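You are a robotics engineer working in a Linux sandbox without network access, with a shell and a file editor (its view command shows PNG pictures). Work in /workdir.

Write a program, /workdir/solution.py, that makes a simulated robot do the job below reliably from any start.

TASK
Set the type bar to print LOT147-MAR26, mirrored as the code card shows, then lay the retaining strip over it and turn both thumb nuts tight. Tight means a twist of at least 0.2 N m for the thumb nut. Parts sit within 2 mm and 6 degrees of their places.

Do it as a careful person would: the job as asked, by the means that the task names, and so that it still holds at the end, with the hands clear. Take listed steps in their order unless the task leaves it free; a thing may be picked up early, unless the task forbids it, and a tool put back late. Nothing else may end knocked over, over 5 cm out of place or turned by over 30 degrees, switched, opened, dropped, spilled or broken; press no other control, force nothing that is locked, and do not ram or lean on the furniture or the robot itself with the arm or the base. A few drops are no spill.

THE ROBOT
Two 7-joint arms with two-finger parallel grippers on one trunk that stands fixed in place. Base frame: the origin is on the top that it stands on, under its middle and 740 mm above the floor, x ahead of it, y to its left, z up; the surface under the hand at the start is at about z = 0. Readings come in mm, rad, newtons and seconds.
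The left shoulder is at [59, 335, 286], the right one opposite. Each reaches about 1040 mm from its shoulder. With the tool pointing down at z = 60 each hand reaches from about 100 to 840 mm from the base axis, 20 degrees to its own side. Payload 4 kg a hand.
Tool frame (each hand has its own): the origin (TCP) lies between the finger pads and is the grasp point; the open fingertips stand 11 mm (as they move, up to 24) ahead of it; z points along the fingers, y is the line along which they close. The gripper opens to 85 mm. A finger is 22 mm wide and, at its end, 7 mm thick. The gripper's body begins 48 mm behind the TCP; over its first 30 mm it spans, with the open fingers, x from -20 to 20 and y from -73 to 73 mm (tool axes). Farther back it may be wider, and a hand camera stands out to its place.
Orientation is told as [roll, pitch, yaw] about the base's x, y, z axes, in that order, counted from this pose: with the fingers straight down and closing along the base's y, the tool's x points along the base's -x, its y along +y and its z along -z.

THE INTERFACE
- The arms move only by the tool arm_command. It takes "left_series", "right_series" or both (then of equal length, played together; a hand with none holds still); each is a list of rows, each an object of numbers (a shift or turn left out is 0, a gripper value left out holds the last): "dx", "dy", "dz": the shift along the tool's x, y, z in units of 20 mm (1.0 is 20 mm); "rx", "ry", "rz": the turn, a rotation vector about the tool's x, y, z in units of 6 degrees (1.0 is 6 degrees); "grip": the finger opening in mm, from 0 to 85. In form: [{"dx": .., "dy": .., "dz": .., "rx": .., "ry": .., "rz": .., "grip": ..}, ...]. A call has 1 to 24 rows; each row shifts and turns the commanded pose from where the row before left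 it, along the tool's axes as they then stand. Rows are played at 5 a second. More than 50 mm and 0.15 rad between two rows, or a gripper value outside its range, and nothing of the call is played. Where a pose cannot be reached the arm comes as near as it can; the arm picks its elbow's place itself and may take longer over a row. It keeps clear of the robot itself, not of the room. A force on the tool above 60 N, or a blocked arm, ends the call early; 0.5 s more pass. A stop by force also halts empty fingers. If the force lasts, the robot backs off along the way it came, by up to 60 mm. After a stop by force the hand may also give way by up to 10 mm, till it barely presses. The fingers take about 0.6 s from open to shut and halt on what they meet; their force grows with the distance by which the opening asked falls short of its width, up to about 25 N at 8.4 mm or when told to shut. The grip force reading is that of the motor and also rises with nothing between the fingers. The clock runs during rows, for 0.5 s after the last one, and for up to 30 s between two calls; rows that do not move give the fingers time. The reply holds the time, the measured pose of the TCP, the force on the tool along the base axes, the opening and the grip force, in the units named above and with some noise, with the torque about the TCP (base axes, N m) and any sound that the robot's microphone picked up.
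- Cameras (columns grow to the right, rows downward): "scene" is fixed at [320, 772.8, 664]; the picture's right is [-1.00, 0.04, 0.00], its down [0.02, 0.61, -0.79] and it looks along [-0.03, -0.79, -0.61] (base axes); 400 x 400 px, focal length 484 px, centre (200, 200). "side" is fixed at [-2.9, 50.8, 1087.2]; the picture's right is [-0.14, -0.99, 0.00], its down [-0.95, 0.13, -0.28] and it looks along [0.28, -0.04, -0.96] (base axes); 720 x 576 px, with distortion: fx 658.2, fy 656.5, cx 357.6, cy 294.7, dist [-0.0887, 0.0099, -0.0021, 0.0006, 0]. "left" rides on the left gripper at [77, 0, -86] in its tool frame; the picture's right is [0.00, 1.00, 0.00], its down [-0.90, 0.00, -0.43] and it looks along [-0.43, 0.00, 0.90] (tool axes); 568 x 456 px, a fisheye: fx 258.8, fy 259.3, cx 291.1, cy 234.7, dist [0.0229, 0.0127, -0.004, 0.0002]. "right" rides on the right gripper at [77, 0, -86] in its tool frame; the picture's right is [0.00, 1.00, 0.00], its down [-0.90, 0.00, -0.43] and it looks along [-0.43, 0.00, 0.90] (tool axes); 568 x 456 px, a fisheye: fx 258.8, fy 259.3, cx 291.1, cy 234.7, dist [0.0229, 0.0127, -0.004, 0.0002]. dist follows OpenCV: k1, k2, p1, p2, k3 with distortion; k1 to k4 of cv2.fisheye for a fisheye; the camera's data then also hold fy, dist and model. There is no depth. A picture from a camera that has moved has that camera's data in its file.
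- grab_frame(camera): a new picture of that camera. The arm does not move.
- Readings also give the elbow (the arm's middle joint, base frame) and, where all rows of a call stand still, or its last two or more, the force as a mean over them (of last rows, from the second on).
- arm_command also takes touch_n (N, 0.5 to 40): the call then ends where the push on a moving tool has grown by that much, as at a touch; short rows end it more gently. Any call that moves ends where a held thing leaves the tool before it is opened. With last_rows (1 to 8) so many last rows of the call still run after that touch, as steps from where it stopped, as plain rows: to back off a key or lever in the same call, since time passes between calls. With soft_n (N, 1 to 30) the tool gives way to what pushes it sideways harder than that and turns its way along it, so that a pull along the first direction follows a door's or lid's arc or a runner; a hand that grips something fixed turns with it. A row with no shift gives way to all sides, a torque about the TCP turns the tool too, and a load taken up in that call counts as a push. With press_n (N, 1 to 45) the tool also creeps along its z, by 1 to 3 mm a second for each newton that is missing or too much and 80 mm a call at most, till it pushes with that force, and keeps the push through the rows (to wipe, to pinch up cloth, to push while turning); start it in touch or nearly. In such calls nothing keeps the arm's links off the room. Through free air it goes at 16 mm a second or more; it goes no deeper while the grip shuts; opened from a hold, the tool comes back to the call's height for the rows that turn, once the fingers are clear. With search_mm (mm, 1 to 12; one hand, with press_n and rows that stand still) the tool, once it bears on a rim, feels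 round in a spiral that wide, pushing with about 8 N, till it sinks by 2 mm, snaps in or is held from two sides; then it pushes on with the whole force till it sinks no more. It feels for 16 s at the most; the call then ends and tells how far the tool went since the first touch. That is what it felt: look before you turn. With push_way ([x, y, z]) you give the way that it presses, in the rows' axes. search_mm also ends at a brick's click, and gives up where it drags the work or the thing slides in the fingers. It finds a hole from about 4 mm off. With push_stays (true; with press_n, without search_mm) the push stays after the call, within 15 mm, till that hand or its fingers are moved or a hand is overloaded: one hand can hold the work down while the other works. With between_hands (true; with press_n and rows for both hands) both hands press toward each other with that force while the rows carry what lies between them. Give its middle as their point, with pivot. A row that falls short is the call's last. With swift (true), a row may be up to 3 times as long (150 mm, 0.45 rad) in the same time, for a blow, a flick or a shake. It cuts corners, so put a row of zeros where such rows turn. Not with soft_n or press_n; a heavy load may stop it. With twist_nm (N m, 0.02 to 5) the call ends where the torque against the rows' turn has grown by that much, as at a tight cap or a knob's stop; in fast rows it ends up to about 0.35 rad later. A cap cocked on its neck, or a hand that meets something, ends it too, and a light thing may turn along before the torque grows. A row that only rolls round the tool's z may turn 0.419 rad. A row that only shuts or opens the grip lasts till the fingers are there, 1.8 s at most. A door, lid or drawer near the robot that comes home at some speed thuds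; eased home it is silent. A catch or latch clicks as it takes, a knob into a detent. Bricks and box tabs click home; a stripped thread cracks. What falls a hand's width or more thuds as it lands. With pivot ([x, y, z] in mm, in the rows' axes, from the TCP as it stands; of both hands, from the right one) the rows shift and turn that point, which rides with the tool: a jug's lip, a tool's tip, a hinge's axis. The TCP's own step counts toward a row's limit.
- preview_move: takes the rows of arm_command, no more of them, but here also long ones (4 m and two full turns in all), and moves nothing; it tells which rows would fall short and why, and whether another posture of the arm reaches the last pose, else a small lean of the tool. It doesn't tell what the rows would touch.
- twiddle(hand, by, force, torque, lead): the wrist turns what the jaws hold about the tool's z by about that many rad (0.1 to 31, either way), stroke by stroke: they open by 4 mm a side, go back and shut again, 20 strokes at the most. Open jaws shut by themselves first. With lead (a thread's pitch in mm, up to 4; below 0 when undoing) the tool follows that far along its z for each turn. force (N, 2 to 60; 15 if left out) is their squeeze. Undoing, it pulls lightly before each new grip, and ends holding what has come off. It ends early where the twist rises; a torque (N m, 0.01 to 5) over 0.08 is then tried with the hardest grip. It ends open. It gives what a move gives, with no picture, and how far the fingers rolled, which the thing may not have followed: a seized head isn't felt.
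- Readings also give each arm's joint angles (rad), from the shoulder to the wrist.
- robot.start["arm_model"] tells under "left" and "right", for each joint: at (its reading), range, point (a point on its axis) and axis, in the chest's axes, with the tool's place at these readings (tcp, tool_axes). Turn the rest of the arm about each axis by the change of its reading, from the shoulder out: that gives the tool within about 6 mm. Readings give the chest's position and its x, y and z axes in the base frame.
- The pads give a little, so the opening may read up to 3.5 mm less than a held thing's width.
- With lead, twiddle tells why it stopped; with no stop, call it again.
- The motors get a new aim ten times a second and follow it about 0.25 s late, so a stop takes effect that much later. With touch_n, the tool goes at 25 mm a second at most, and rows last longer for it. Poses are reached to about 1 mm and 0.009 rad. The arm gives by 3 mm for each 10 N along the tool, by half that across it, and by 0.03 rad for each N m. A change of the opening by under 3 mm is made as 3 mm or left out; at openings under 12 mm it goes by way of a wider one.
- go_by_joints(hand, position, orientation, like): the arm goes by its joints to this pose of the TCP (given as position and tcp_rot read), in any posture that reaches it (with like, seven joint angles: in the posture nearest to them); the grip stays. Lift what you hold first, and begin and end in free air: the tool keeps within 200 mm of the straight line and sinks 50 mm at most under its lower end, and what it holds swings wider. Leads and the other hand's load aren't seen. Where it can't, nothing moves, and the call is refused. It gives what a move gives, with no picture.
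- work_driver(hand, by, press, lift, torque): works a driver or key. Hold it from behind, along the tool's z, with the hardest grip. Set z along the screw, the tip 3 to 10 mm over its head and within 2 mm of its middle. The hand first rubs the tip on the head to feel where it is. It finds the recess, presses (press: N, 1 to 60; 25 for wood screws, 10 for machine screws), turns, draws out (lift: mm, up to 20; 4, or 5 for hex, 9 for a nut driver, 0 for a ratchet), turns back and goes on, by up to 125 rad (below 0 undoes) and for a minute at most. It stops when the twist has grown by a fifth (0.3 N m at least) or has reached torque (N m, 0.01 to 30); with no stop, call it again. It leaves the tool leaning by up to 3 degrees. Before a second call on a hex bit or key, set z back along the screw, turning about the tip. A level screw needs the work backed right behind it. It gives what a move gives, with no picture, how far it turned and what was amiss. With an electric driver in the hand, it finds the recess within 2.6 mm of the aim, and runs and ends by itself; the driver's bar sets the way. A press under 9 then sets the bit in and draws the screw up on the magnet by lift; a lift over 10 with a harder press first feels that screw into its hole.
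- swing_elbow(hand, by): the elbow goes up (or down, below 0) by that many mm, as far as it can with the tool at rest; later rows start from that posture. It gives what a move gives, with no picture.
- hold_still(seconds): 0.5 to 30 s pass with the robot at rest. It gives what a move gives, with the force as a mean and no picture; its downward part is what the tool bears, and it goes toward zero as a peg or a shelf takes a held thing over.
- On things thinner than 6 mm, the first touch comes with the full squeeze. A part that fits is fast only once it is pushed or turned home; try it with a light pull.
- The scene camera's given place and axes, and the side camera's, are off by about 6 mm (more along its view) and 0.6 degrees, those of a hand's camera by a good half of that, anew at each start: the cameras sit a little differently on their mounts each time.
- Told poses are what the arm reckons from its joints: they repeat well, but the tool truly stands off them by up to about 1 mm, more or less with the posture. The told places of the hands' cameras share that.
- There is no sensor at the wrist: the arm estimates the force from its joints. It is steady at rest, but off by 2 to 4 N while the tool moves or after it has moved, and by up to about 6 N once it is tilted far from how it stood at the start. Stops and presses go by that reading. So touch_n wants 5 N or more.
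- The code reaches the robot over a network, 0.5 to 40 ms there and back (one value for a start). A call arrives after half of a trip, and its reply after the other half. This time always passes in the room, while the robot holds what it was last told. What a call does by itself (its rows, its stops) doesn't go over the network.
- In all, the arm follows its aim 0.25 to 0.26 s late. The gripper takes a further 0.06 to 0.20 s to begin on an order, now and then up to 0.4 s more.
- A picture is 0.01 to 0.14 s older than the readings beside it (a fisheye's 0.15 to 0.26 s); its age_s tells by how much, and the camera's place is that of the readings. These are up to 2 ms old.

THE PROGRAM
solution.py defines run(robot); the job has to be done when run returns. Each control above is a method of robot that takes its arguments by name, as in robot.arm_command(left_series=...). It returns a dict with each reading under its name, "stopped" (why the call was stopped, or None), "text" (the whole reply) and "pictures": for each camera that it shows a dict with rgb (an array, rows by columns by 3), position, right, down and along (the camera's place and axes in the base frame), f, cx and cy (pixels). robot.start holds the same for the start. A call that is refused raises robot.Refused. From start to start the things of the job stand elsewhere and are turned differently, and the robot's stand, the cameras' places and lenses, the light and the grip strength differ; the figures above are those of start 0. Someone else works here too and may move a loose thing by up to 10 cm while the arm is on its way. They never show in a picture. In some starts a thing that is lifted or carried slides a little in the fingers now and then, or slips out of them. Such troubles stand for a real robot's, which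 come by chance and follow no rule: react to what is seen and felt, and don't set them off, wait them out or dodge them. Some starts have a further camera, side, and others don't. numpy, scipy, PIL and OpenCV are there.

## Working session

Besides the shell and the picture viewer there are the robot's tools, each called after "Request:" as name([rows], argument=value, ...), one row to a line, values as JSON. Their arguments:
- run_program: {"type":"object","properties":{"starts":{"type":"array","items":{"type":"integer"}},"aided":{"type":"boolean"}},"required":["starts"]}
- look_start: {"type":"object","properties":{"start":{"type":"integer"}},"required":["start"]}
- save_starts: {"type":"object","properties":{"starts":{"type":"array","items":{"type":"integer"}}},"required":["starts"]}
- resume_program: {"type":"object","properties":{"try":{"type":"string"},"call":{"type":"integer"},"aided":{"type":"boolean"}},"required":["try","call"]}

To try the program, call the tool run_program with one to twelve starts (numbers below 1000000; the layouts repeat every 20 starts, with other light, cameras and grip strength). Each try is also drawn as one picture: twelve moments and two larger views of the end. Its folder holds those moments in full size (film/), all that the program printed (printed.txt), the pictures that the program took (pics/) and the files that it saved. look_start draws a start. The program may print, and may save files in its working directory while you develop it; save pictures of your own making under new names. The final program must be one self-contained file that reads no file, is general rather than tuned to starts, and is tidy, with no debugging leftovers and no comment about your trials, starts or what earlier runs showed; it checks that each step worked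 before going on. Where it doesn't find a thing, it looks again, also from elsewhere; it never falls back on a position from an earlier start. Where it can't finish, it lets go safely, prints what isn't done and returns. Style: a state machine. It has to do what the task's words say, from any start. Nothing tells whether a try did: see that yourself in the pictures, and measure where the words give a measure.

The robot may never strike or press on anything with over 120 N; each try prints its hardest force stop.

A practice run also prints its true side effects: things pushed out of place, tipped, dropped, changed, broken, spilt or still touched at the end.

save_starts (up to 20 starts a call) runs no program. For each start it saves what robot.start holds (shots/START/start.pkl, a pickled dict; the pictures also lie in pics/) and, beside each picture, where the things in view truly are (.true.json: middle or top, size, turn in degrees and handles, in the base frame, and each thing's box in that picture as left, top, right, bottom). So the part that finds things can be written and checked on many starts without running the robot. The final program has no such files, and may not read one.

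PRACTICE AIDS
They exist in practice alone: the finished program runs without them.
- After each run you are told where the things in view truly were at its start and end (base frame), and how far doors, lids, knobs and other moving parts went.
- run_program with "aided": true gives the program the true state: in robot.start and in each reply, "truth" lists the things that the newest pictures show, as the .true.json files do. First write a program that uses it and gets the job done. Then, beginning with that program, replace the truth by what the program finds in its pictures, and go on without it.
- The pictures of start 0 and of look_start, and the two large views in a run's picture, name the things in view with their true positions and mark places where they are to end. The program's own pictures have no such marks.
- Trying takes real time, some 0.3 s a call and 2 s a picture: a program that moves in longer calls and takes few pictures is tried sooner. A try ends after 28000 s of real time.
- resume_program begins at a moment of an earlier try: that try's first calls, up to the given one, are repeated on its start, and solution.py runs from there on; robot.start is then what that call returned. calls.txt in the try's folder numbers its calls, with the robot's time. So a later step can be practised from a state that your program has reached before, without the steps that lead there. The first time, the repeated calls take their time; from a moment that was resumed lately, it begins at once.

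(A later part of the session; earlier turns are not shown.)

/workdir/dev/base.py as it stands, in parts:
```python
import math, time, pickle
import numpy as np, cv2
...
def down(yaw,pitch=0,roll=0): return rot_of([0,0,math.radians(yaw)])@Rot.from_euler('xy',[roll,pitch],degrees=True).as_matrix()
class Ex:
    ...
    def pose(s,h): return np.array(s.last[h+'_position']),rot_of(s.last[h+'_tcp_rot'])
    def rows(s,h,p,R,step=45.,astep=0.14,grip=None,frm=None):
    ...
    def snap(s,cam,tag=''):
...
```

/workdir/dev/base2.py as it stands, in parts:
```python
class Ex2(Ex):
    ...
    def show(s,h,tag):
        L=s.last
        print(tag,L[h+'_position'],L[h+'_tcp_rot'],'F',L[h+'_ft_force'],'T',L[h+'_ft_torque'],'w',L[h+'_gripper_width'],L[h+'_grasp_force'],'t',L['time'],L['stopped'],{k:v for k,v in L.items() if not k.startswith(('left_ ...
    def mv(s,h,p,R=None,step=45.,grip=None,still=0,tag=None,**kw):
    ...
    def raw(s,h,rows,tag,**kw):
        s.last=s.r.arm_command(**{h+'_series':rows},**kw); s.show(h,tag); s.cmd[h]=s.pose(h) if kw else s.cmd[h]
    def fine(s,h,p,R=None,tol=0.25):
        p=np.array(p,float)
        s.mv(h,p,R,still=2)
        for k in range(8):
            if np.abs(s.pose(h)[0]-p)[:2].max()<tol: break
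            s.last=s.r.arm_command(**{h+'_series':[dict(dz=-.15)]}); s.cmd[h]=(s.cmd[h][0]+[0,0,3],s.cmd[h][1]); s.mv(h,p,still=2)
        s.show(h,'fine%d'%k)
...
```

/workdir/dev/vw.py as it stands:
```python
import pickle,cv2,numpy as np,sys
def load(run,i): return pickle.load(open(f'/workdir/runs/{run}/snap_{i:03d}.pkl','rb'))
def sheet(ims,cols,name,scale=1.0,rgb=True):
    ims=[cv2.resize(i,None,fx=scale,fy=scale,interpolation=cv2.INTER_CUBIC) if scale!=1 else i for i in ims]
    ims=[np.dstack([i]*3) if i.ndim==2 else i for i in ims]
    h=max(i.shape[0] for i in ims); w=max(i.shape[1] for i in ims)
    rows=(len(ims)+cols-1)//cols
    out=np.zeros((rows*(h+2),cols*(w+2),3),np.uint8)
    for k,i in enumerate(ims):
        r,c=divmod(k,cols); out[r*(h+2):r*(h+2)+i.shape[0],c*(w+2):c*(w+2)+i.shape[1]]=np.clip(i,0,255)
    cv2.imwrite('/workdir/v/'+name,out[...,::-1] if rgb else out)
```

```bash
cd /workdir; cat dev/ba.py; cat dev/ex4.py; ls runs/007_start0; tail -30 runs/007_start0/calls.txt
```

```text
from vw import *; from edge import *
from scipy.optimize import least_squares
R='004_start0'
P=[load(R,i) for i in range(19)]
mask=valid_mask(P[0]['rgb'])
def model(g):
    pitch,pw,pl,L,W=g
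    S=[]
    for i in range(12):
        y=(i-5.5)*pitch
        c=[(-pl/2,y-pw/2,0),(-pl/2,y+pw/2,0),(pl/2,y+pw/2,0),(pl/2,y-pw/2,0)]
        S+=[(c[j],c[(j+1)%4]) for j in range(4)]
    c=np.array([(-W/2,-L/2,0),(W/2,-L/2,0),(W/2,L/2,0),(-W/2,L/2,0)])
    for j,n in enumerate((2,14,2,14)):
        q=np.linspace(c[j],c[(j+1)%4],n+1); S+=list(zip(q[:-1],q[1:]))
    return np.array(S,float)
N=len(P)
x=np.r_[-1,-.5,4.5,0,0,0, 215,0,32,0, 17,15.4,25.2,284,44, np.zeros(6*N)]
def cams(x):
    C=[]
    for k,p in enumerate(P):
        c=Cam(p,x[:6]); e=x[15+6*k:21+6*k]; c.c=c.c+e[:3]; c.R=Rot.from_rotvec(e[3:]/1000).as_matrix()@c.R; C.append(c)
    return C
def world(x): return model(x[10:15])@Rot.from_euler('z',x[9]).as_matrix().T+x[6:9]
for w in (4,3,2,1.5,1.2):
    S=world(x); M=[measure(c,S,w,mask) for c in cams(x)]
    def res(x,flat=True):
        S=world(x).mean(1)
        r=[((c.proj(S)-m[0])*m[1]).sum(1)[m[3]] for c,m in zip(cams(x),M)]
        if not flat: return r
        r=np.concatenate(r)/0.25
        return np.r_[(x[8]-32)*10,np.sign(r)*np.sqrt(np.log1p((r/w)**2))*w,x[15:]/np.tile([.4,.4,.4,1,1,1],N)]
    x=least_squares(res,x,max_nfev=12,x_scale='jac').x
    print(w,x[:3].round(2),np.degrees(x[3:6]).round(3),x[6:15].round(3),np.median(abs(np.concatenate(res(x,False)))))
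for k in range(N): print(P[k]['tcp'],np.degrees(P[k]['rpy'][2]).round(),x[15+6*k:21+6*k].round(2),np.median(abs(res(x,False)[k])).round(2),M[k][3].sum())
np.save('x004.npy',x)
ims=[]
for k in (2,8,14):
    c=cams(x)[k]; im=cv2.resize(c.rgb,None,fx=3,fy=3,interpolation=cv2.INTER_CUBIC)
    for a,b in world(x):
        cv2.polylines(im,[((c.proj(np.linspace(a,b,5))*3+1)*16).astype(np.int32)],False,(255,0,0),1,cv2.LINE_AA,4)
    for q in M[k][0][M[k][3]]: cv2.circle(im,tuple((q*3+1).round().astype(int)),2,(0,255,0),-1)
    ims.append(im[:1100,600:1150] if k<14 else np.rot90(im[400:950,300:1400]))
sheet(ims,3,'a.png')
def run(robot):
    e=Ex2(robot); h='right'; off=np.array([.8,.25,0]); B=np.array([215.83,.24,0])
    e.mv('left',[300,520,280],down(30))
    e.mv(h,[215,-100,110],down(-90),grip=0)
    e.mv(h,[215.8,-123.3,90]); e.mv(h,[215.8,-123.3,60],step=2,touch_n=5,tag='stud')
    e.mv(h,[215.8,-110,110],grip=36)
    def slug(name,x,y,yaw,k,dx=0,dy=0,search=False):
        R=down(yaw); u=R[:,0]; p=np.array([x,y,43.5])+off+3*u
        e.mv(h,p+[0,0,60],R,grip=36); e.mv(h,p,step=20,still=2,tag='at'); e.snap(h,'open')
        e.raw(h,[dict(grip=0.)],'closed'); e.mv(h,p+[0,0,70],still=2,tag='lift'); e.true(h,name)
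        q=B+[dx,(k-5.5)*17+3+dy,0]
        e.mv(h,q+[50,0,110],down(-90)); e.mv(h,q+[50,0,78],still=2); e.snap(h,'beside')
        e.mv(h,q+[0,0,110]); e.fine(h,q+[0,0,76]); e.true(h,name)
        e.mv(h,q+[0,0,52],step=2,touch_n=6,tag='down'); e.true(h,name)
        if search:
            e.raw(h,[dict(dx=0.)]*2,'search',press_n=8,search_mm=3); e.true(h,name)
        e.raw(h,[dict(grip=30.)],'open'); e.mv(h,e.cmd[h][0]+[0,0,50],still=2); e.true(h,name)
    slug('letter l',297,-284,-86,0)
    slug('letter r',296,-240,-84,1,dy=1.3,search=True)
    slug('figure one',351,200,-96,2,dx=-1.2,dy=-1,search=True)
    p=np.array([395,0,36.5])+off
    e.mv(h,p+[0,0,70],down(-90),grip=58,still=2); e.snap(h,'strip'); e.mv(h,p,step=20,still=2); e.snap(h,'strip')
    e.raw(h,[dict(grip=0.)],'closed'); e.mv(h,p+[0,0,70],still=2,tag='lift'); e.true(h,'strip')
    e.mv(h,B+[0,0,105]); e.fine(h,B+[0,0,84]); e.true(h,'strip')
    e.mv(h,B+[0,0,52],step=2,touch_n=8,tag='down'); e.true(h,'strip')
    if e.pose(h)[0][2]>61:
        e.raw(h,[dict(dx=0.)]*2,'search',press_n=8,search_mm=3); e.true(h,'strip')
calls.txt
film
film.png
pics
printed.txt
snap_000.pkl
snap_001.pkl
snap_002.pkl
snap_003.pkl
snap_004.pkl
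snap_005.pkl
snap_006.pkl
snap_007.pkl
snap_008.pkl
snap_009.pkl
snap_010.pkl
snap_011.pkl
snap_012.pkl
snap_013.pkl
snap_014.pkl
snap_015.pkl
snap_016.pkl
snap_017.pkl
snap_018.pkl
snap_019.pkl
snap_020.pkl
snap_021.pkl
snap_022.pkl
snap_023.pkl
snap_024.pkl
solution.py
65 75.6 s arm_command
66 75.6 s grab_frame
67 77.6 s arm_command
68 77.6 s grab_frame
69 79.4 s arm_command
70 79.4 s grab_frame
71 81.1 s arm_command
72 82.4 s arm_command
73 82.5 s grab_frame
74 83.8 s arm_command
75 84.9 s arm_command
76 85.7 s arm_command
77 86.8 s arm_command
78 87.6 s arm_command
79 88.7 s arm_command
80 89.4 s arm_command
81 90.6 s arm_command
82 91.3 s arm_command
83 92.5 s arm_command
84 93.2 s arm_command
85 94.3 s arm_command
86 95.1 s arm_command
87 96.2 s arm_command
88 96.9 s arm_command
89 98.1 s arm_command
90 98.8 s arm_command
91 100.0 s arm_command
92 100.0 s grab_frame
93 103.7 s arm_command
94 103.7 s grab_frame
```

```bash
cd /workdir/dev; python -c "
from vw import *
ims=[load('007_start0',i)['rgb'] for i in (0,1,2,3,4,5,13,14,15)]
sheet(ims,3,'a.png')
ims=[load('007_start0',i)['rgb'] for i in (20,21,22,23,24,17)]
sheet(ims,3,'b.png')
"; cat ../runs/007_start0/printed.txt | cut -c1-260 | tail -22
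```

```text
   TRUE [([214.0, -60.0, 54.0], -91.0, 1, [37.0, 72.0])]
down [215.1, -57.3, 61.2] [-0.002, 0.0, -1.573] F [-0.7, 0.8, 0.5] T [-0.03, -0.02, 0.26] w 18.0 24.6 t 67.0 stopped in row 11 (right hand): the force on the tool changed by as much as was asked; the commanded pose now lies on the row's line, as far along as t
snap 17 right figure one rt 1.8 None
   TRUE [([215.0, -59.0, 39.0], -91.0, 0, [22.0, 56.0])]
search [215.6, -57.6, 61.3] [-0.01, 0.005, -1.55] F [-1.0, 2.3, 1.0] T [-0.3, -0.07, 0.22] w 18.0 25.3 t 73.3 stopped in row 2 (right hand): it sank and bears again, or is held from two sides; the commanded pose is now the measured one {'the right tool went si
snap 18 right figure one rt 2.0 None
   TRUE [([215.0, -60.0, 39.0], -89.0, 1, [22.0, 56.0])]
open [215.6, -57.6, 61.2] [-0.01, 0.005, -1.551] F [-0.2, 2.0, 0.1] T [-0.3, -0.08, 0.24] w 30.1 0.0 t 74.3 None {}
snap 19 right figure one rt 1.8 None
   TRUE [([215.0, -60.0, 39.0], -89.0, 0, [22.0, 56.0])]
snap 20 right strip rt 1.8 None
snap 21 right strip rt 2.1 None
closed [396.2, 0.2, 36.8] [0.002, 0.004, -1.574] F [-1.6, 0.4, -0.2] T [-0.19, -0.19, 0.06] w 41.9 24.7 t 81.1 None {}
lift [395.7, -0.0, 106.8] [0.002, 0.004, -1.574] F [0.1, 0.1, -2.5] T [0.08, 0.05, 0.03] w 41.9 24.4 t 82.4 None {}
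snap 22 right strip rt 1.8 None
   TRUE [([396.0, 0.0, 86.0], -90.0, 0, [82.0, 90.0]), ([395.0, 0.0, 6.0], -90.0, 0, [0.0, 12.0])]
fine7 [215.8, 0.1, 83.7] [0.001, 0.004, -1.574] F [-0.9, 0.4, -1.9] T [-0.19, -0.11, 0.25] w 41.9 25.2 t 100.0 None {}
snap 23 right strip rt 1.8 None
   TRUE [([216.0, 0.0, 63.0], -90.0, 0, [59.0, 67.0]), ([395.0, 0.0, 6.0], -90.0, 0, [0.0, 12.0])]
down [215.5, 0.0, 58.9] [0.001, 0.002, -1.574] F [1.4, 0.8, -0.9] T [-0.12, 0.22, 0.03] w 41.9 24.8 t 103.7 stopped in row 16 (right hand): the force on the tool changed by as much as was asked; the commanded pose now lies on the row's line, as far along as th
snap 24 right strip rt 2.3 None
   TRUE [([216.0, 0.0, 38.0], -90.0, 0, [34.0, 42.0]), ([395.0, 0.0, 6.0], -90.0, 0, [0.0, 12.0])]
```

View /workdir/v/a.png

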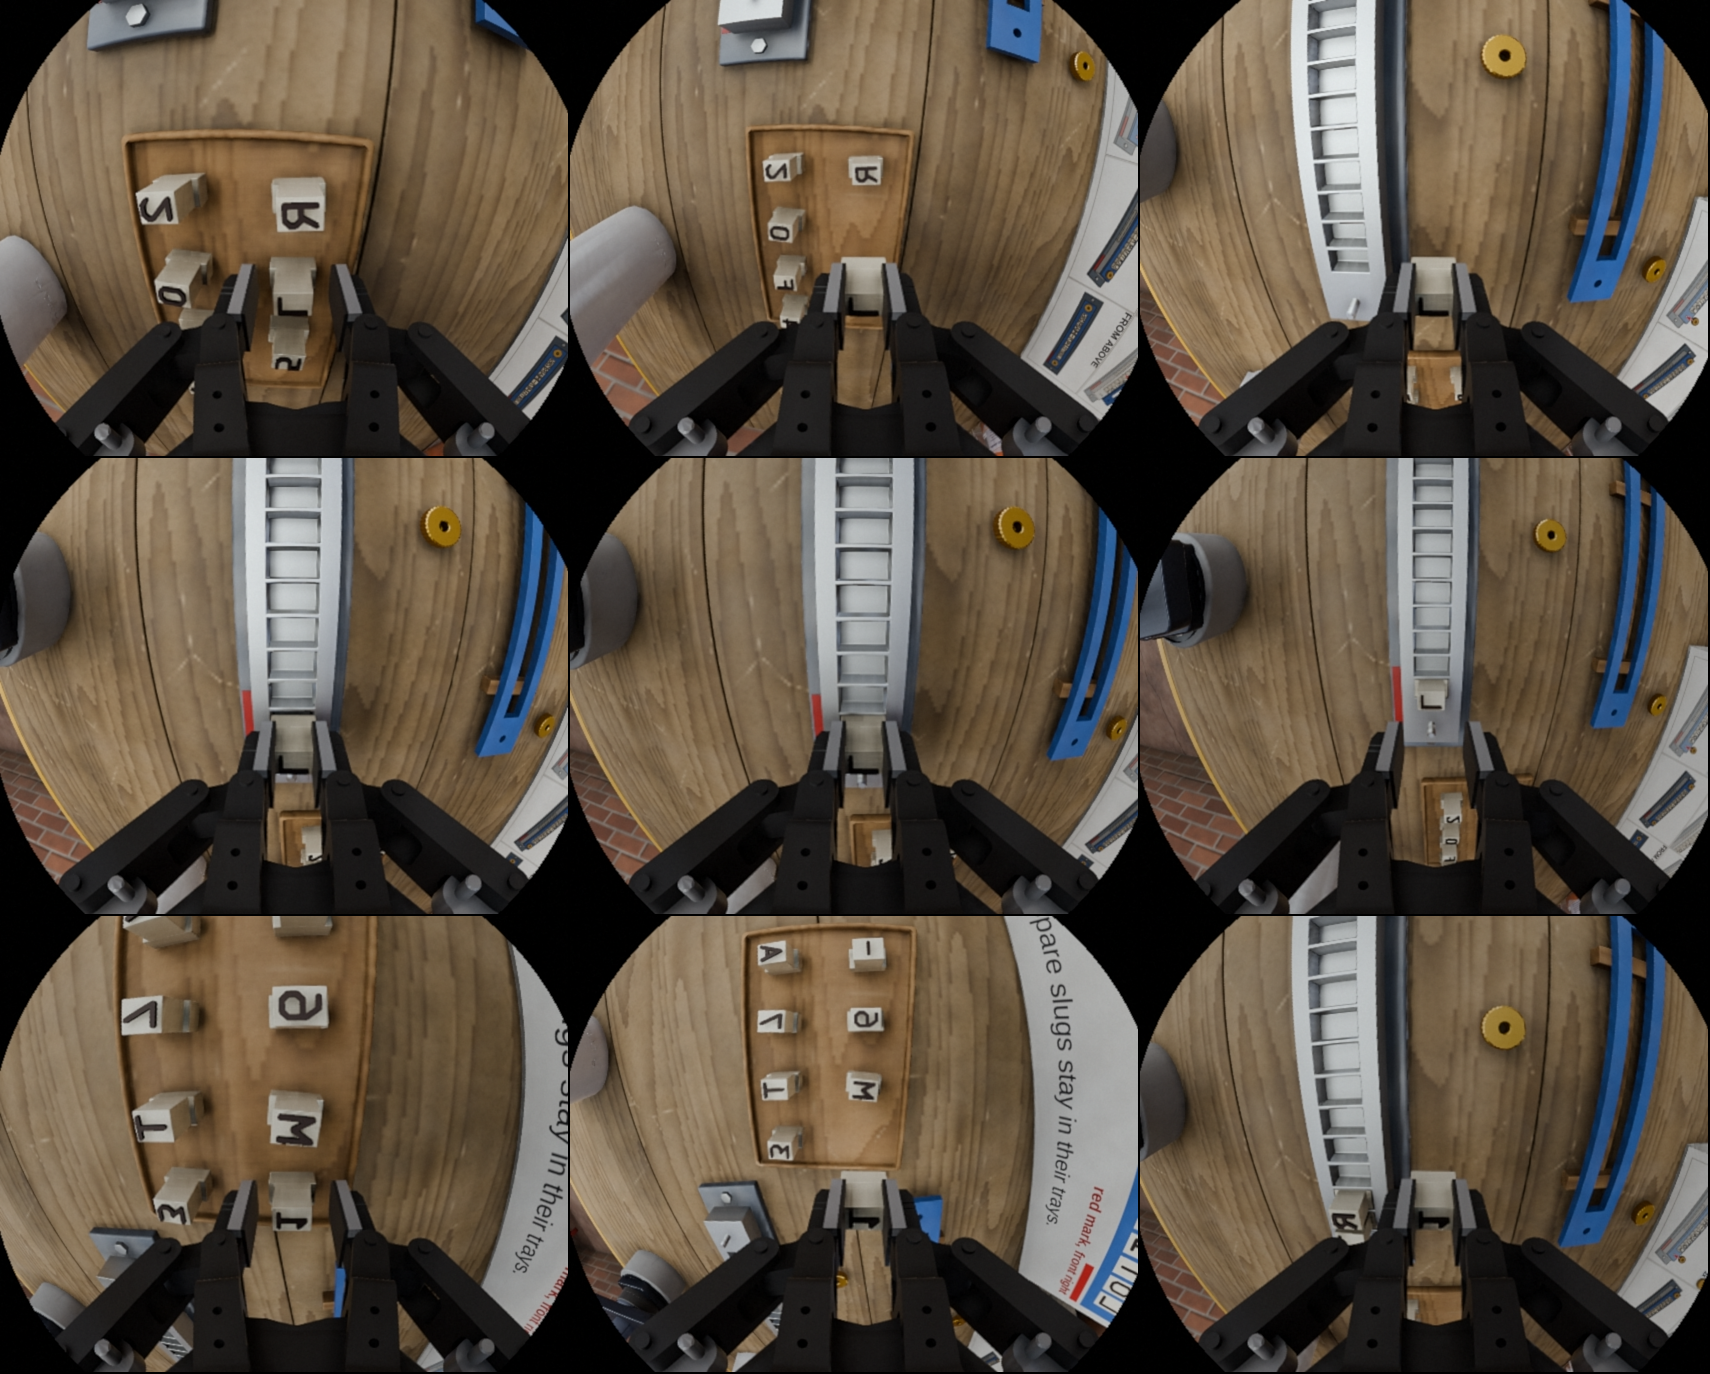

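View /workdir/v/b.png

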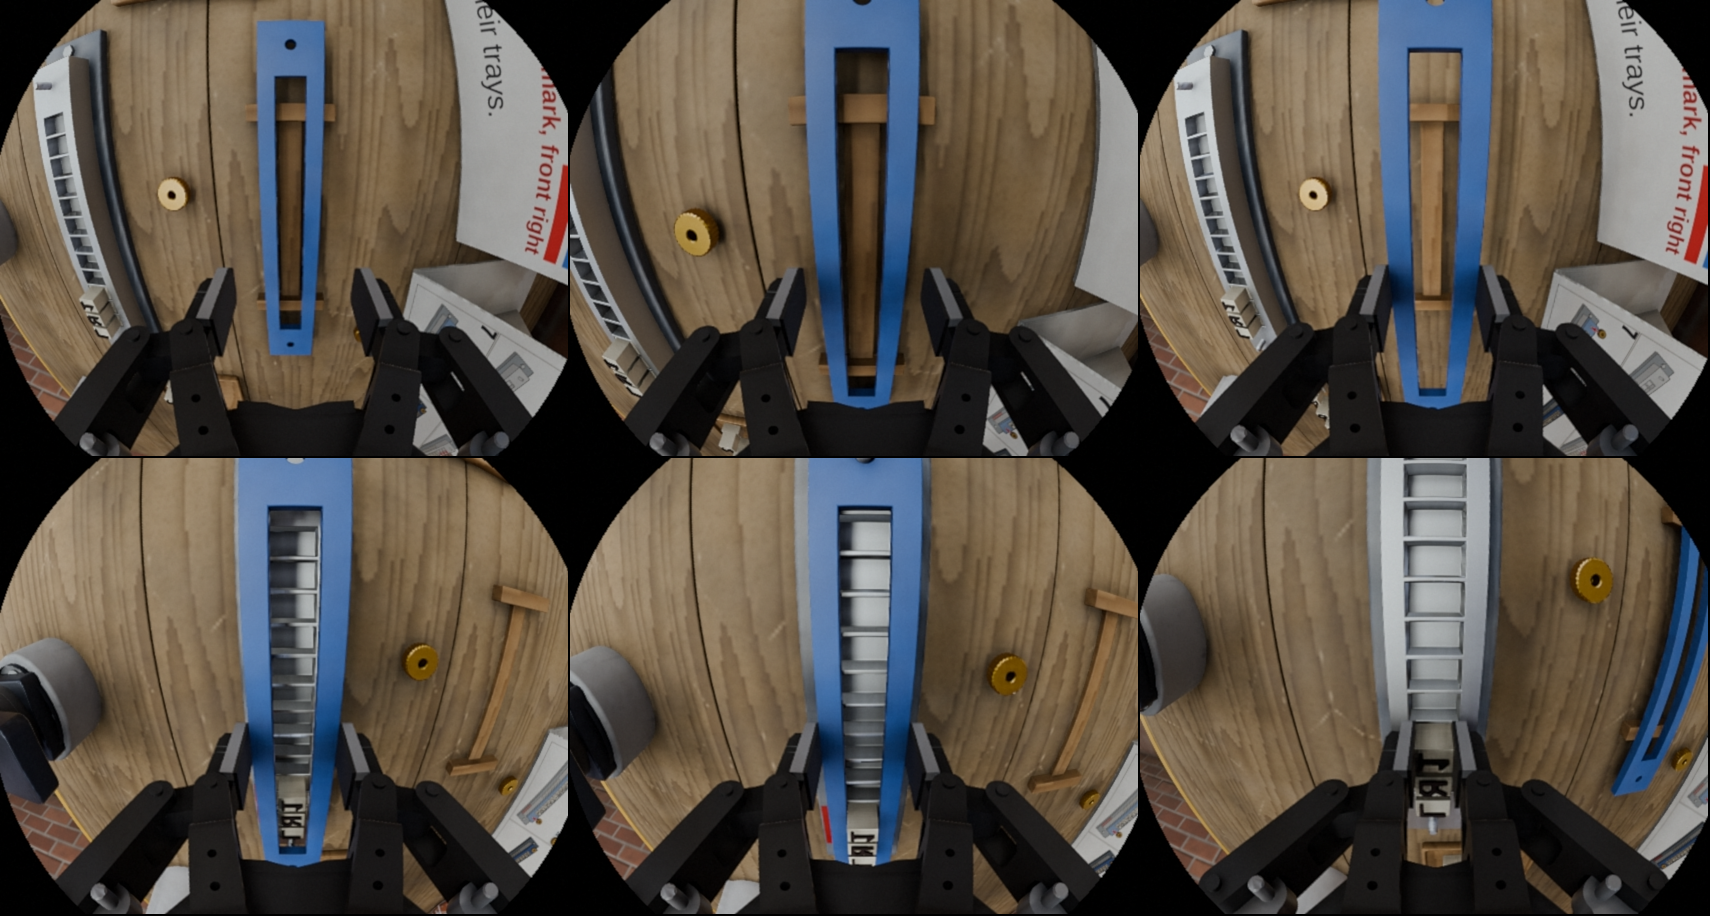

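```bash
cd /workdir; cat > dev/ex5.py <<'EOF'
def run(robot):
    e=Ex2(robot); h='right'; off=np.array([.8,.25,0]); B=np.array([215.3,.0,0])
    def tn(tag):
        r=e.snap(h,tag)
        for t in r['truth']:
            if 'nut' in t['name']: print('   TRUE',t)
    e.raw(h,[dict(grip=58.)],'open'); e.mv(h,e.cmd[h][0]+[0,0,60])
    p=np.array([304,24,26.])+off
    e.mv(h,p+[0,0,70],down(-90),grip=44,still=2); tn('above')
    e.mv(h,p,step=20,still=2); tn('at')
    e.raw(h,[dict(grip=0.)],'closed'); e.mv(h,p+[0,0,80],still=2,tag='lift'); tn('held')
    q=B+[0,123.5,0]
    e.mv(h,q+[0,0,110]); e.fine(h,q+[0,0,80],tol=0.4); tn('hover')
    e.mv(h,q+[0,0,60],step=2,touch_n=6,tag='down'); tn('down')
    for i in range(3):
        e.last=robot.twiddle(hand=h,by=6.28,force=15,torque=0.35,lead=1.0); e.show(h,'twiddle'); print(e.last['text']); tn('tw')
EOF
cat dev/base.py dev/base2.py dev/ex5.py > solution.py
```

```text
(no output)
```

Request:
resume_program(try="007_start0", call=94, aided=true)

```text
start 0: the program ran to its end; ended at 201 s after 20 calls; force stops 0; side effects: none; picture: runs/008_start0/film.png
truly, at the start (base frame, mm): letter l slug middle [297.0, -284.0, 21.0], turned -86.0 degrees; letter o slug middle [239.0, -285.0, 21.0], turned -93.0 degrees; letter t slug middle [299.0, 251.0, 21.0], turned 84.0 degrees; figure one slug middle [351.0, 200.0, 21.0], turned -96.0 degrees; figure four slug middle [240.0, -373.0, 21.0], turned -91.0 degrees; figure seven slug middle [305.0, 295.0, 21.0], turned -101.0 degrees; dash slug middle [368.0, 331.0, 21.0], turned -92.0 degrees; letter m slug middle [356.0, 244.0, 21.0], turned -101.0 degrees; letter a slug middle [310.0, 339.0, 21.0], turned -94.0 degrees; letter r slug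 middle [296.0, -240.0, 21.0], turned 96.0 degrees; figure two slug middle [238.0, -241.0, 21.0], turned 94.0 degrees; figure six slug middle [362.0, 288.0, 21.0], turned -94.0 degrees; retaining strip middle [395.0, 0.0, 16.0], turned -90.0 degrees; thumb nut middle [304.0, 24.0, 6.0], turned 51.0 degrees; thumb nut middle [473.0, -123.0, 6.0], turned -83.0 degrees; code card middle [605.0, 205.0, 133.0], turned -80.0 degrees
truly, at the end (base frame, mm): letter l slug middle [215.0, -94.0, 39.0], turned -90.0 degrees; letter o slug middle [239.0, -285.0, 21.0], turned -93.0 degrees; letter t slug middle [299.0, 251.0, 21.0], turned 84.0 degrees; figure one slug middle [215.0, -60.0, 39.0], turned -89.0 degrees; figure four slug middle [240.0, -373.0, 21.0], turned -91.0 degrees; figure seven slug middle [305.0, 295.0, 21.0], turned -101.0 degrees; dash slug middle [368.0, 331.0, 21.0], turned -92.0 degrees; letter m slug middle [356.0, 244.0, 21.0], turned -101.0 degrees; letter a slug middle [310.0, 339.0, 21.0], turned -94.0 degrees; letter r slug middle [215.0, -76.0, 39.0], turned 90.0 degrees; figure two slug middle [238.0, -241.0, 21.0], turned 94.0 degrees; figure six slug middle [362.0, 288.0, 21.0], turned -94.0 degrees; retaining strip middle [216.0, -1.0, 38.0], turned -90.0 degrees; thumb nut middle [215.0, 124.0, 51.0], turned 59.0 degrees; thumb nut middle [473.0, -123.0, 6.0], turned -83.0 degrees; figure three slug middle [293.0, 208.0, 21.0], turned -99.0 degrees
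0.4, 0.9] T [-0.1, -0.27, 0.08] w 38.9 0.0 t 169.9 None {'fingers rolled': 6.283, 'strokes': 3}
time: 169.9
left_position: [300.3, 519.7, 280.3]
left_tcp_rot: [0.002, 0.002, 0.52]
left_ft_force: [-1.6, 0.0, -0.2]
left_mean force: [-1.59, 0.0, -0.21]
left_ft_torque: [0.01, -0.36, -0.07]
left_gripper_width: 85.1
left_grasp_force: 0.1
left_joint angles: [-1.868, 0.26, -1.429, 1.89, 0.276, 1.229, 2.969]
left_elbow: [20.0, 425.1, 694.0]
right_position: [215.3, 124.2, 73.3]
right_tcp_rot: [0.002, -0.005, 1.581]
right_ft_force: [-1.7, 0.4, 0.9]
right_mean force: [-1.75, 0.42, 1.0]
right_ft_torque: [-0.1, -0.27, 0.08]
right_gripper_width: 38.9
right_grasp_force: 0.0
right_joint angles: [1.557, 0.719, 0.503, 1.726, -0.457, 0.812, -2.4]
right_elbow: [69.9, -51.2, 601.1]
chest position: [-0.1, 0.1, 285.8]
chest axes: [[1.0, 0.0, 0.0], [0.0, 1.0, 0.0], [0.0, 0.0, 1.0]]
fingers rolled: 6.283
strokes: 3
snap 6 right tw rt 2.0 None
   TRUE {'name': 'thumb nut', 'centre': [215.0, 124.0, 52.0], 'size': [26.0, 26.0, 12.0], 'yaw': 58.0, 'tilt': 0, 'foot_top_z': [46.0, 58.0]}
   TRUE {'name': 'thumb nut', 'centre': [473.0, -123.0, 6.0], 'size': [26.0, 26.0, 12.0], 'yaw': -83.0, 'tilt': 0, 'foot_top_z': [0.0, 12.0]}
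twiddle [215.3, 123.2, 73.0] [-0.004, -0.011, 1.581] F [0.2, 0.0, -0.3] T [-0.06, -0.12, 0.03] w 38.9 0.1 t 201.4 None {'fingers rolled': 6.283, 'strokes': 3}
time: 201.4
left_position: [300.3, 519.7, 280.2]
left_tcp_rot: [0.002, 0.002, 0.52]
left_ft_force: [-1.7, 0.0, -0.2]
left_mean force: [-1.73, -0.02, -0.2]
left_ft_torque: [0.01, -0.39, -0.08]
left_gripper_width: 85.1
left_grasp_force: 0.0
left_joint angles: [-1.868, 0.26, -1.431, 1.89, 0.276, 1.229, 2.969]
left_elbow: [20.0, 425.1, 694.0]
right_position: [215.3, 123.2, 73.0]
right_tcp_rot: [-0.004, -0.011, 1.581]
right_ft_force: [0.2, 0.0, -0.3]
right_mean force: [0.12, -0.18, -0.23]
right_ft_torque: [-0.06, -0.12, 0.03]
right_gripper_width: 38.9
right_grasp_force: 0.1
right_joint angles: [1.559, 0.714, 0.499, 1.738, -0.456, 0.796, -2.402]
right_elbow: [70.0, -52.1, 601.9]
chest position: [-0.1, 0.1, 285.8]
chest axes: [[1.0, 0.0, 0.0], [0.0, 1.0, 0.0], [0.0, 0.0, 1.0]]
fingers rolled: 6.283
strokes: 3
snap 7 right tw rt 2.3 None
   TRUE {'name': 'thumb nut', 'centre': [215.0, 124.0, 51.0], 'size': [26.0, 26.0, 12.0], 'yaw': 59.0, 'tilt': 0, 'foot_top_z': [45.0, 57.0]}
   TRUE {'name': 'thumb nut', 'centre': [473.0, -123.0, 6.0], 'size': [26.0, 26.0, 12.0], 'yaw': -83.0, 'tilt': 0, 'foot_top_z': [0.0, 12.0]}
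```

```bash
cd /workdir; grep -E "TRUE|^twiddle|^down|^closed|^lift|^fine" runs/008_start0/printed.txt | grep -v "473.0" | cut -c1-240; cd dev; python -c "
from vw import *
ims=[load('008_start0',i)['rgb'] for i in range(8)]
sheet(ims[:6],3,'a.png')
"
```

```text
   TRUE {'name': 'thumb nut', 'centre': [304.0, 24.0, 6.0], 'size': [26.0, 26.0, 12.0], 'yaw': 51.0, 'tilt': 0, 'foot_top_z': [0.0, 12.0]}
   TRUE {'name': 'thumb nut', 'centre': [304.0, 24.0, 6.0], 'size': [26.0, 26.0, 12.0], 'yaw': 51.0, 'tilt': 0, 'foot_top_z': [0.0, 12.0]}
closed [304.7, 24.4, 25.8] [-0.002, 0.002, -1.571] F [-0.9, 0.4, -0.2] T [-0.19, -0.15, 0.17] w 25.9 24.6 t 110.8 None {}
lift [305.0, 24.2, 105.3] [0.0, 0.002, -1.571] F [-0.6, 1.3, -0.2] T [-0.36, -0.08, 0.06] w 25.9 24.9 t 112.2 None {}
   TRUE {'name': 'thumb nut', 'centre': [305.0, 23.0, 86.0], 'size': [26.0, 26.0, 12.0], 'yaw': 51.0, 'tilt': 1, 'foot_top_z': [79.0, 92.0]}
fine0 [215.6, 123.7, 80.3] [0.0, 0.002, -1.573] F [-0.3, 0.5, -0.6] T [-0.19, -0.04, 0.07] w 25.9 24.8 t 114.5 None {}
   TRUE {'name': 'thumb nut', 'centre': [215.0, 123.0, 61.0], 'size': [26.0, 26.0, 12.0], 'yaw': 51.0, 'tilt': 1, 'foot_top_z': [54.0, 67.0]}
down [215.2, 124.1, 74.3] [0.0, 0.002, -1.573] F [-1.4, 2.2, 0.1] T [-0.41, -0.16, 0.08] w 25.6 24.9 t 116.3 stopped in row 6 (right hand): the force on the tool changed by as much as was asked; the commanded pose now lies on the row's line
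   TRUE {'name': 'thumb nut', 'centre': [215.0, 124.0, 54.0], 'size': [26.0, 26.0, 12.0], 'yaw': 54.0, 'tilt': 0, 'foot_top_z': [48.0, 60.0]}
twiddle [215.4, 124.0, 73.6] [0.007, 0.0, 1.576] F [-0.8, 0.0, 0.8] T [-0.15, -0.27, 0.06] w 38.9 0.0 t 138.4 None {'fingers rolled': 6.283, 'strokes': 3}
   TRUE {'name': 'thumb nut', 'centre': [215.0, 124.0, 53.0], 'size': [26.0, 26.0, 12.0], 'yaw': 56.0, 'tilt': 0, 'foot_top_z': [47.0, 59.0]}
twiddle [215.3, 124.2, 73.3] [0.002, -0.005, 1.581] F [-1.7, 0.4, 0.9] T [-0.1, -0.27, 0.08] w 38.9 0.0 t 169.9 None {'fingers rolled': 6.283, 'strokes': 3}
   TRUE {'name': 'thumb nut', 'centre': [215.0, 124.0, 52.0], 'size': [26.0, 26.0, 12.0], 'yaw': 58.0, 'tilt': 0, 'foot_top_z': [46.0, 58.0]}
twiddle [215.3, 123.2, 73.0] [-0.004, -0.011, 1.581] F [0.2, 0.0, -0.3] T [-0.06, -0.12, 0.03] w 38.9 0.1 t 201.4 None {'fingers rolled': 6.283, 'strokes': 3}
   TRUE {'name': 'thumb nut', 'centre': [215.0, 124.0, 51.0], 'size': [26.0, 26.0, 12.0], 'yaw': 59.0, 'tilt': 0, 'foot_top_z': [45.0, 57.0]}
```

View /workdir/v/a.png

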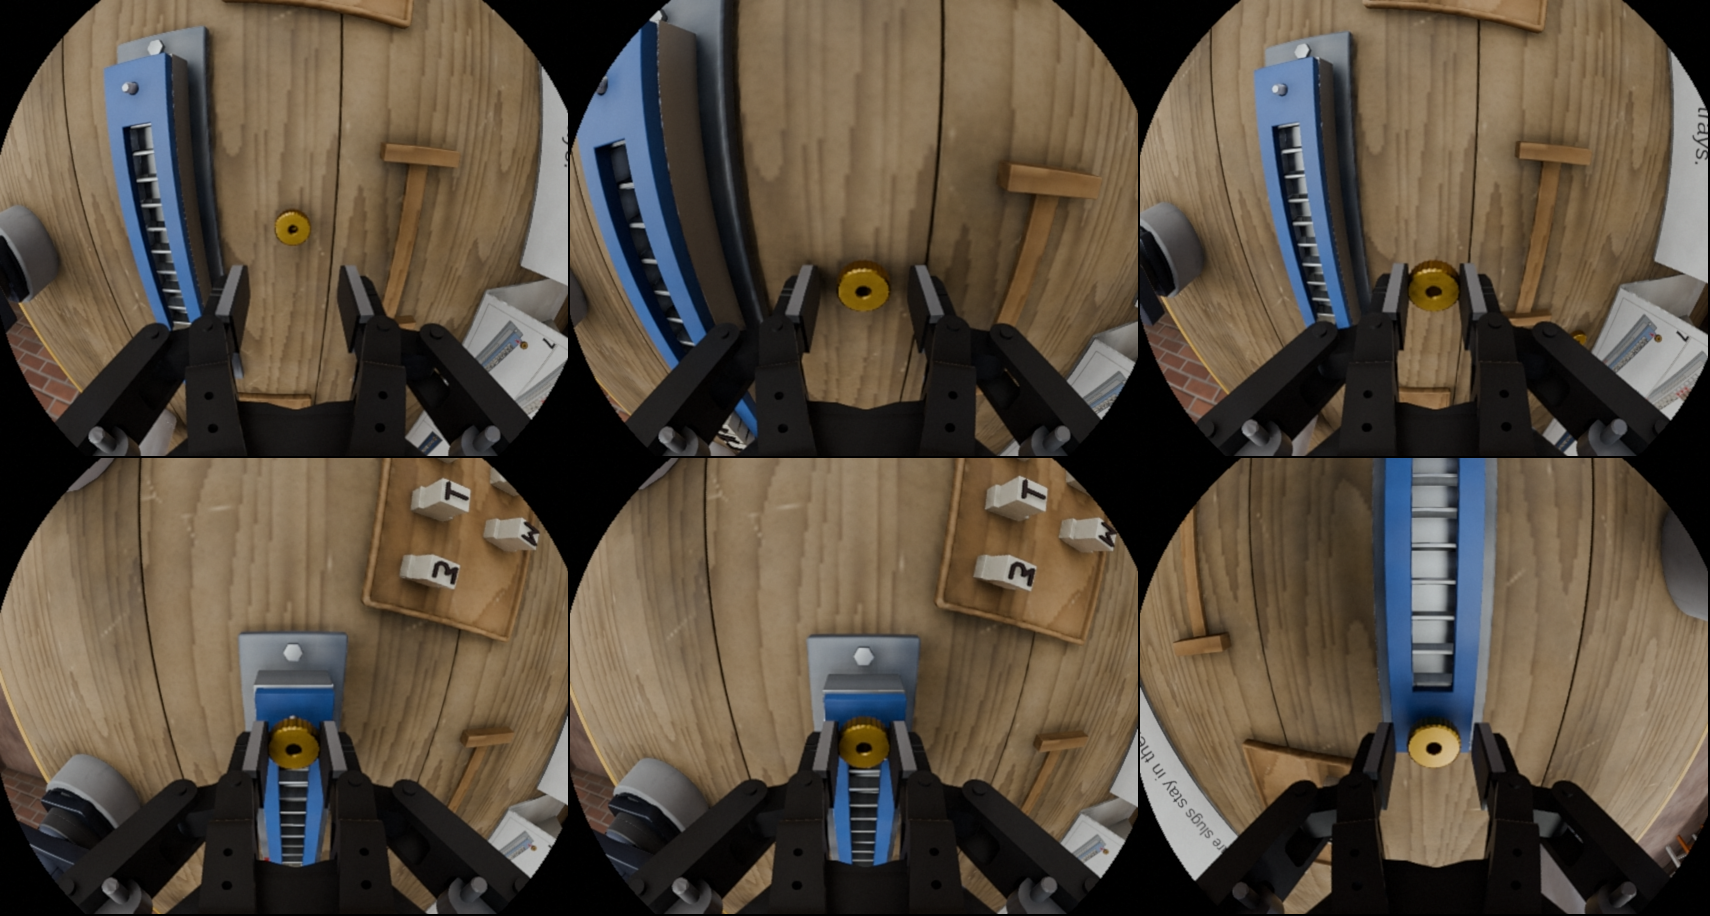

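```bash
cd /workdir; tail -3 runs/008_start0/calls.txt; python -c "
import pickle
s=pickle.load(open('shots/0/start.pkl','rb')); print(s['arm_model']['right'])"; cat > dev/ex6.py <<'EOF'
def run(robot):
    e=Ex2(robot); h='right'; off=np.array([.8,.25,0]); B=np.array([215.3,.0,0])
    def tn(tag,names=('nut',)):
        r=e.snap(h,tag)
        for t in r['truth']:
            if any(n in t['name'] for n in names): print('   TRUE',t['name'],t['centre'],t['yaw'],t['tilt'])
    def cmd(rows,tag=None,**kw):
        e.last=robot.arm_command(right_series=rows,**kw)
        L=e.last
        if tag: print(tag,L[h+'_position'],round(math.degrees(L[h+'_tcp_rot'][2]),1),'F',L[h+'_ft_force'],'T',L[h+'_ft_torque'],'w',L[h+'_gripper_width'],L[h+'_grasp_force'],'t',L['time'],(L['stopped'] or '')[:70],[k for k in L if 'sound' in k])
    e.mv(h,e.cmd[h][0]+[0,0,50]); e.mv(h,e.cmd[h][0],down(-180)); e.mv(h,e.cmd[h][0],down(-90))
    p=np.array([473,-123,27.])+off
    e.mv(h,p+[0,0,90],down(-90),grip=44); e.mv(h,p,step=20,still=2)
    e.raw(h,[dict(grip=0.)],'closed'); e.mv(h,p+[0,0,80],still=2,tag='lift')
    q=B+[0,-123.5,0]
    e.mv(h,q+[0,0,110],down(-55)); e.fine(h,q+[0,0,82],tol=0.4); tn('hover')
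    e.mv(h,q+[0,0,60],step=2,touch_n=6,tag='down'); tn('down')
    z0=e.pose(h)[0][2]
    for i in range(40):
        e.cmd[h]=e.pose(h)
        cmd([dict(rz=70/6/6)]*6,'turn%d'%i,twist_nm=0.35)
        st=e.last['stopped']
        if i%6==0 or st: tn('t',('nut','letter l'))
        if st: break
        cmd([dict(grip=33.)]+e.rows(h,q+[0,0,z0-(i+1)*70/360*0.8],down(-55),grip=33,astep=0.4)+[dict(grip=0.)],'back')
    # fine look at the twist
    for j in range(3):
        cmd([dict(grip=33.)]+e.rows(h,q+[0,0,z0-(i+1)*70/360*0.8],down(-55),grip=33,astep=0.4)+[dict(grip=0.)],'back')
        for k in range(6):
            cmd([dict(rz=4/6)]+[dict(dx=0.)]*2,'creep')
            if k%2: tn('c',('nut',))
    cmd([dict(grip=33.)],'open'); tn('end',('nut','letter l'))
EOF
cat dev/base.py dev/base2.py dev/ex6.py > solution.py; sed -i 's/^import math, time, pickle/import math, time, pickle/' solution.py
```

```text
112 169.9 s grab_frame
113 201.4 s twiddle
114 201.5 s grab_frame
{'at': [-0.51382, 0.38729, -1.24459, 1.54078, 0.36792, 1.47672, 2.39861], 'range': [[-3.05433, 3.05433], [-2.19911, 2.19911], [-3.05433, 3.05433], [0.03491, 2.53073], [-3.05433, 3.05433], [-2.04204, 2.04204], [-3.05433, 3.05433]], 'point': [[60.0, -330.0, -128.3], [57.4, -334.7, 0.0], [123.4, -379.3, 194.8], [188.8, -413.8, 391.9], [337.8, -269.0, 374.8], [415.4, -197.5, 364.9], [415.4, -197.4, 197.4]], 'axis': [[0.0, 0.0, 1.0], [0.4916, 0.8708, 0.0], [-0.3289, 0.1857, -0.9259], [-0.6063, 0.7102, 0.3578], [-0.7336, -0.6732, 0.0932], [-0.6761, 0.7368, -0.0004], [-0.0008, -0.0003, 1.0]], 'slides': [False, False, False, False, False, False, False], 'tcp': [415.5, -197.3, 55.4], 'tool_axes': [[-1.0, 0.0004, -0.0008], [0.0004, 1.0, 0.0003], [0.0008, 0.0003, -1.0]]}
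```

Request:
resume_program(try="008_start0", call=114, aided=true)

```text
start 0: the program ran to its end; ended at 386 s after 114 calls; force stops 0; side effects: none; picture: runs/009_start0/film.png
truly, at the start (base frame, mm): letter l slug middle [297.0, -284.0, 21.0], turned -86.0 degrees; letter o slug middle [239.0, -285.0, 21.0], turned -93.0 degrees; letter t slug middle [299.0, 251.0, 21.0], turned 84.0 degrees; figure one slug middle [351.0, 200.0, 21.0], turned -96.0 degrees; figure four slug middle [240.0, -373.0, 21.0], turned -91.0 degrees; figure seven slug middle [305.0, 295.0, 21.0], turned -101.0 degrees; dash slug middle [368.0, 331.0, 21.0], turned -92.0 degrees; letter m slug middle [356.0, 244.0, 21.0], turned -101.0 degrees; letter a slug middle [310.0, 339.0, 21.0], turned -94.0 degrees; letter r slug middle [296.0, -240.0, 21.0], turned 96.0 degrees; figure two slug middle [238.0, -241.0, 21.0], turned 94.0 degrees; figure six slug middle [362.0, 288.0, 21.0], turned -94.0 degrees; retaining strip middle [395.0, 0.0, 16.0], turned -90.0 degrees; thumb nut middle [304.0, 24.0, 6.0], turned 51.0 degrees; thumb nut middle [473.0, -123.0, 6.0], turned -83.0 degrees; code card middle [605.0, 205.0, 133.0], turned -80.0 degrees
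truly, at the end (base frame, mm): letter l slug middle [215.0, -94.0, 39.0], turned -90.0 degrees; letter o slug middle [239.0, -285.0, 21.0], turned -93.0 degrees; letter t slug middle [299.0, 251.0, 21.0], turned 84.0 degrees; figure one slug middle [215.0, -60.0, 39.0], turned -89.0 degrees; figure four slug middle [240.0, -373.0, 21.0], turned -91.0 degrees; figure seven slug middle [305.0, 295.0, 21.0], turned -101.0 degrees; dash slug middle [368.0, 331.0, 21.0], turned -92.0 degrees; letter m slug middle [356.0, 244.0, 21.0], turned -101.0 degrees; letter a slug middle [310.0, 339.0, 21.0], turned -94.0 degrees; letter r slug middle [215.0, -76.0, 39.0], turned 90.0 degrees; figure two slug middle [238.0, -241.0, 21.0], turned 94.0 degrees; figure six slug middle [362.0, 288.0, 21.0], turned -94.0 degrees; retaining strip middle [216.0, -1.0, 38.0], turned -90.0 degrees; thumb nut middle [215.0, 124.0, 51.0], turned 59.0 degrees; thumb nut middle [215.0, -124.0, 51.0], turned -159.0 degrees; type tray middle [268.0, -307.0, 5.0], turned -89.0 degrees
humb nut [215.0, 124.0, 51.0] 59.0 0
   TRUE thumb nut [215.0, -124.0, 51.0] -114.0 0
back [215.1, -124.4, 71.3] -54.8 F [-1.8, -0.1, 0.4] T [-0.38, 0.07, 0.06] w 25.6 25.1 t 368.0  []
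creep [215.0, -124.3, 71.3] -59.0 F [-0.4, -2.9, 0.7] T [-0.15, -0.09, 0.07] w 25.6 24.9 t 369.1  []
creep [215.0, -124.3, 71.3] -63.0 F [0.0, -3.5, -0.2] T [0.05, -0.19, 0.03] w 25.6 24.8 t 370.2  []
snap 10 right c rt 1.9 None
   TRUE thumb nut [215.0, 124.0, 51.0] 59.0 0
   TRUE thumb nut [215.0, -124.0, 51.0] -122.0 0
creep [215.1, -124.3, 71.2] -66.9 F [-3.7, -2.3, 0.7] T [-0.03, -0.34, 0.05] w 25.6 24.7 t 371.4  []
creep [215.1, -124.3, 71.2] -70.7 F [-2.4, -3.4, -0.6] T [0.18, -0.19, 0.1] w 25.6 24.8 t 372.6  []
snap 11 right c rt 1.6 None
   TRUE thumb nut [215.0, 124.0, 51.0] 59.0 0
   TRUE thumb nut [215.0, -124.0, 51.0] -129.0 0
creep [215.1, -124.3, 71.2] -74.8 F [-3.0, -2.3, -0.5] T [0.0, -0.15, 0.07] w 25.6 25.0 t 373.7  []
creep [215.0, -124.3, 71.1] -79.0 F [-2.7, -1.8, 0.1] T [-0.24, 0.13, 0.21] w 25.6 25.0 t 375.0  []
snap 12 right c rt 1.6 None
   TRUE thumb nut [215.0, 124.0, 51.0] 59.0 0
   TRUE thumb nut [215.0, -124.0, 51.0] -138.0 0
back [214.5, -123.1, 70.1] -54.7 F [-4.4, -1.0, 1.4] T [-0.09, -0.12, 0.01] w 25.6 25.0 t 377.4  []
creep [214.6, -123.1, 70.3] -59.0 F [-3.5, 0.1, 0.8] T [-0.16, -0.12, 0.01] w 25.6 24.4 t 378.5  []
creep [214.7, -123.0, 70.3] -62.9 F [-3.0, -1.1, 0.5] T [0.01, -0.13, 0.07] w 25.6 25.0 t 379.6  []
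snap 13 right c rt 1.7 None
   TRUE thumb nut [215.0, 124.0, 51.0] 59.0 0
   TRUE thumb nut [215.0, -124.0, 51.0] -145.0 0
creep [214.7, -123.1, 70.3] -67.0 F [-3.3, -0.7, -0.2] T [-0.23, -0.08, 0.2] w 25.6 25.0 t 380.8  []
creep [214.7, -123.0, 70.3] -70.9 F [-3.2, -0.3, 0.1] T [-0.2, -0.13, 0.12] w 25.6 25.0 t 381.9  []
snap 14 right c rt 1.6 None
   TRUE thumb nut [215.0, 124.0, 51.0] 59.0 0
   TRUE thumb nut [215.0, -124.0, 51.0] -152.0 0
creep [214.9, -123.0, 70.3] -74.9 F [-4.0, -2.1, 0.3] T [0.05, -0.31, 0.12] w 25.6 24.8 t 383.1  []
creep [214.9, -122.9, 70.3] -78.7 F [-3.4, -1.7, -0.2] T [0.06, -0.14, 0.03] w 25.6 24.3 t 384.3  []
snap 15 right c rt 1.7 None
   TRUE thumb nut [215.0, 124.0, 51.0] 59.0 0
   TRUE thumb nut [215.0, -124.0, 51.0] -159.0 0
open [215.9, -122.0, 71.3] -78.8 F [0.0, 1.0, -0.4] T [0.01, -0.08, 0.11] w 32.8 0.1 t 385.8  []
snap 16 right end rt 1.7 None
   TRUE letter l slug [215.0, -94.0, 39.0] -90.0 0
   TRUE thumb nut [215.0, 124.0, 51.0] 59.0 0
   TRUE thumb nut [215.0, -124.0, 51.0] -159.0 0
```

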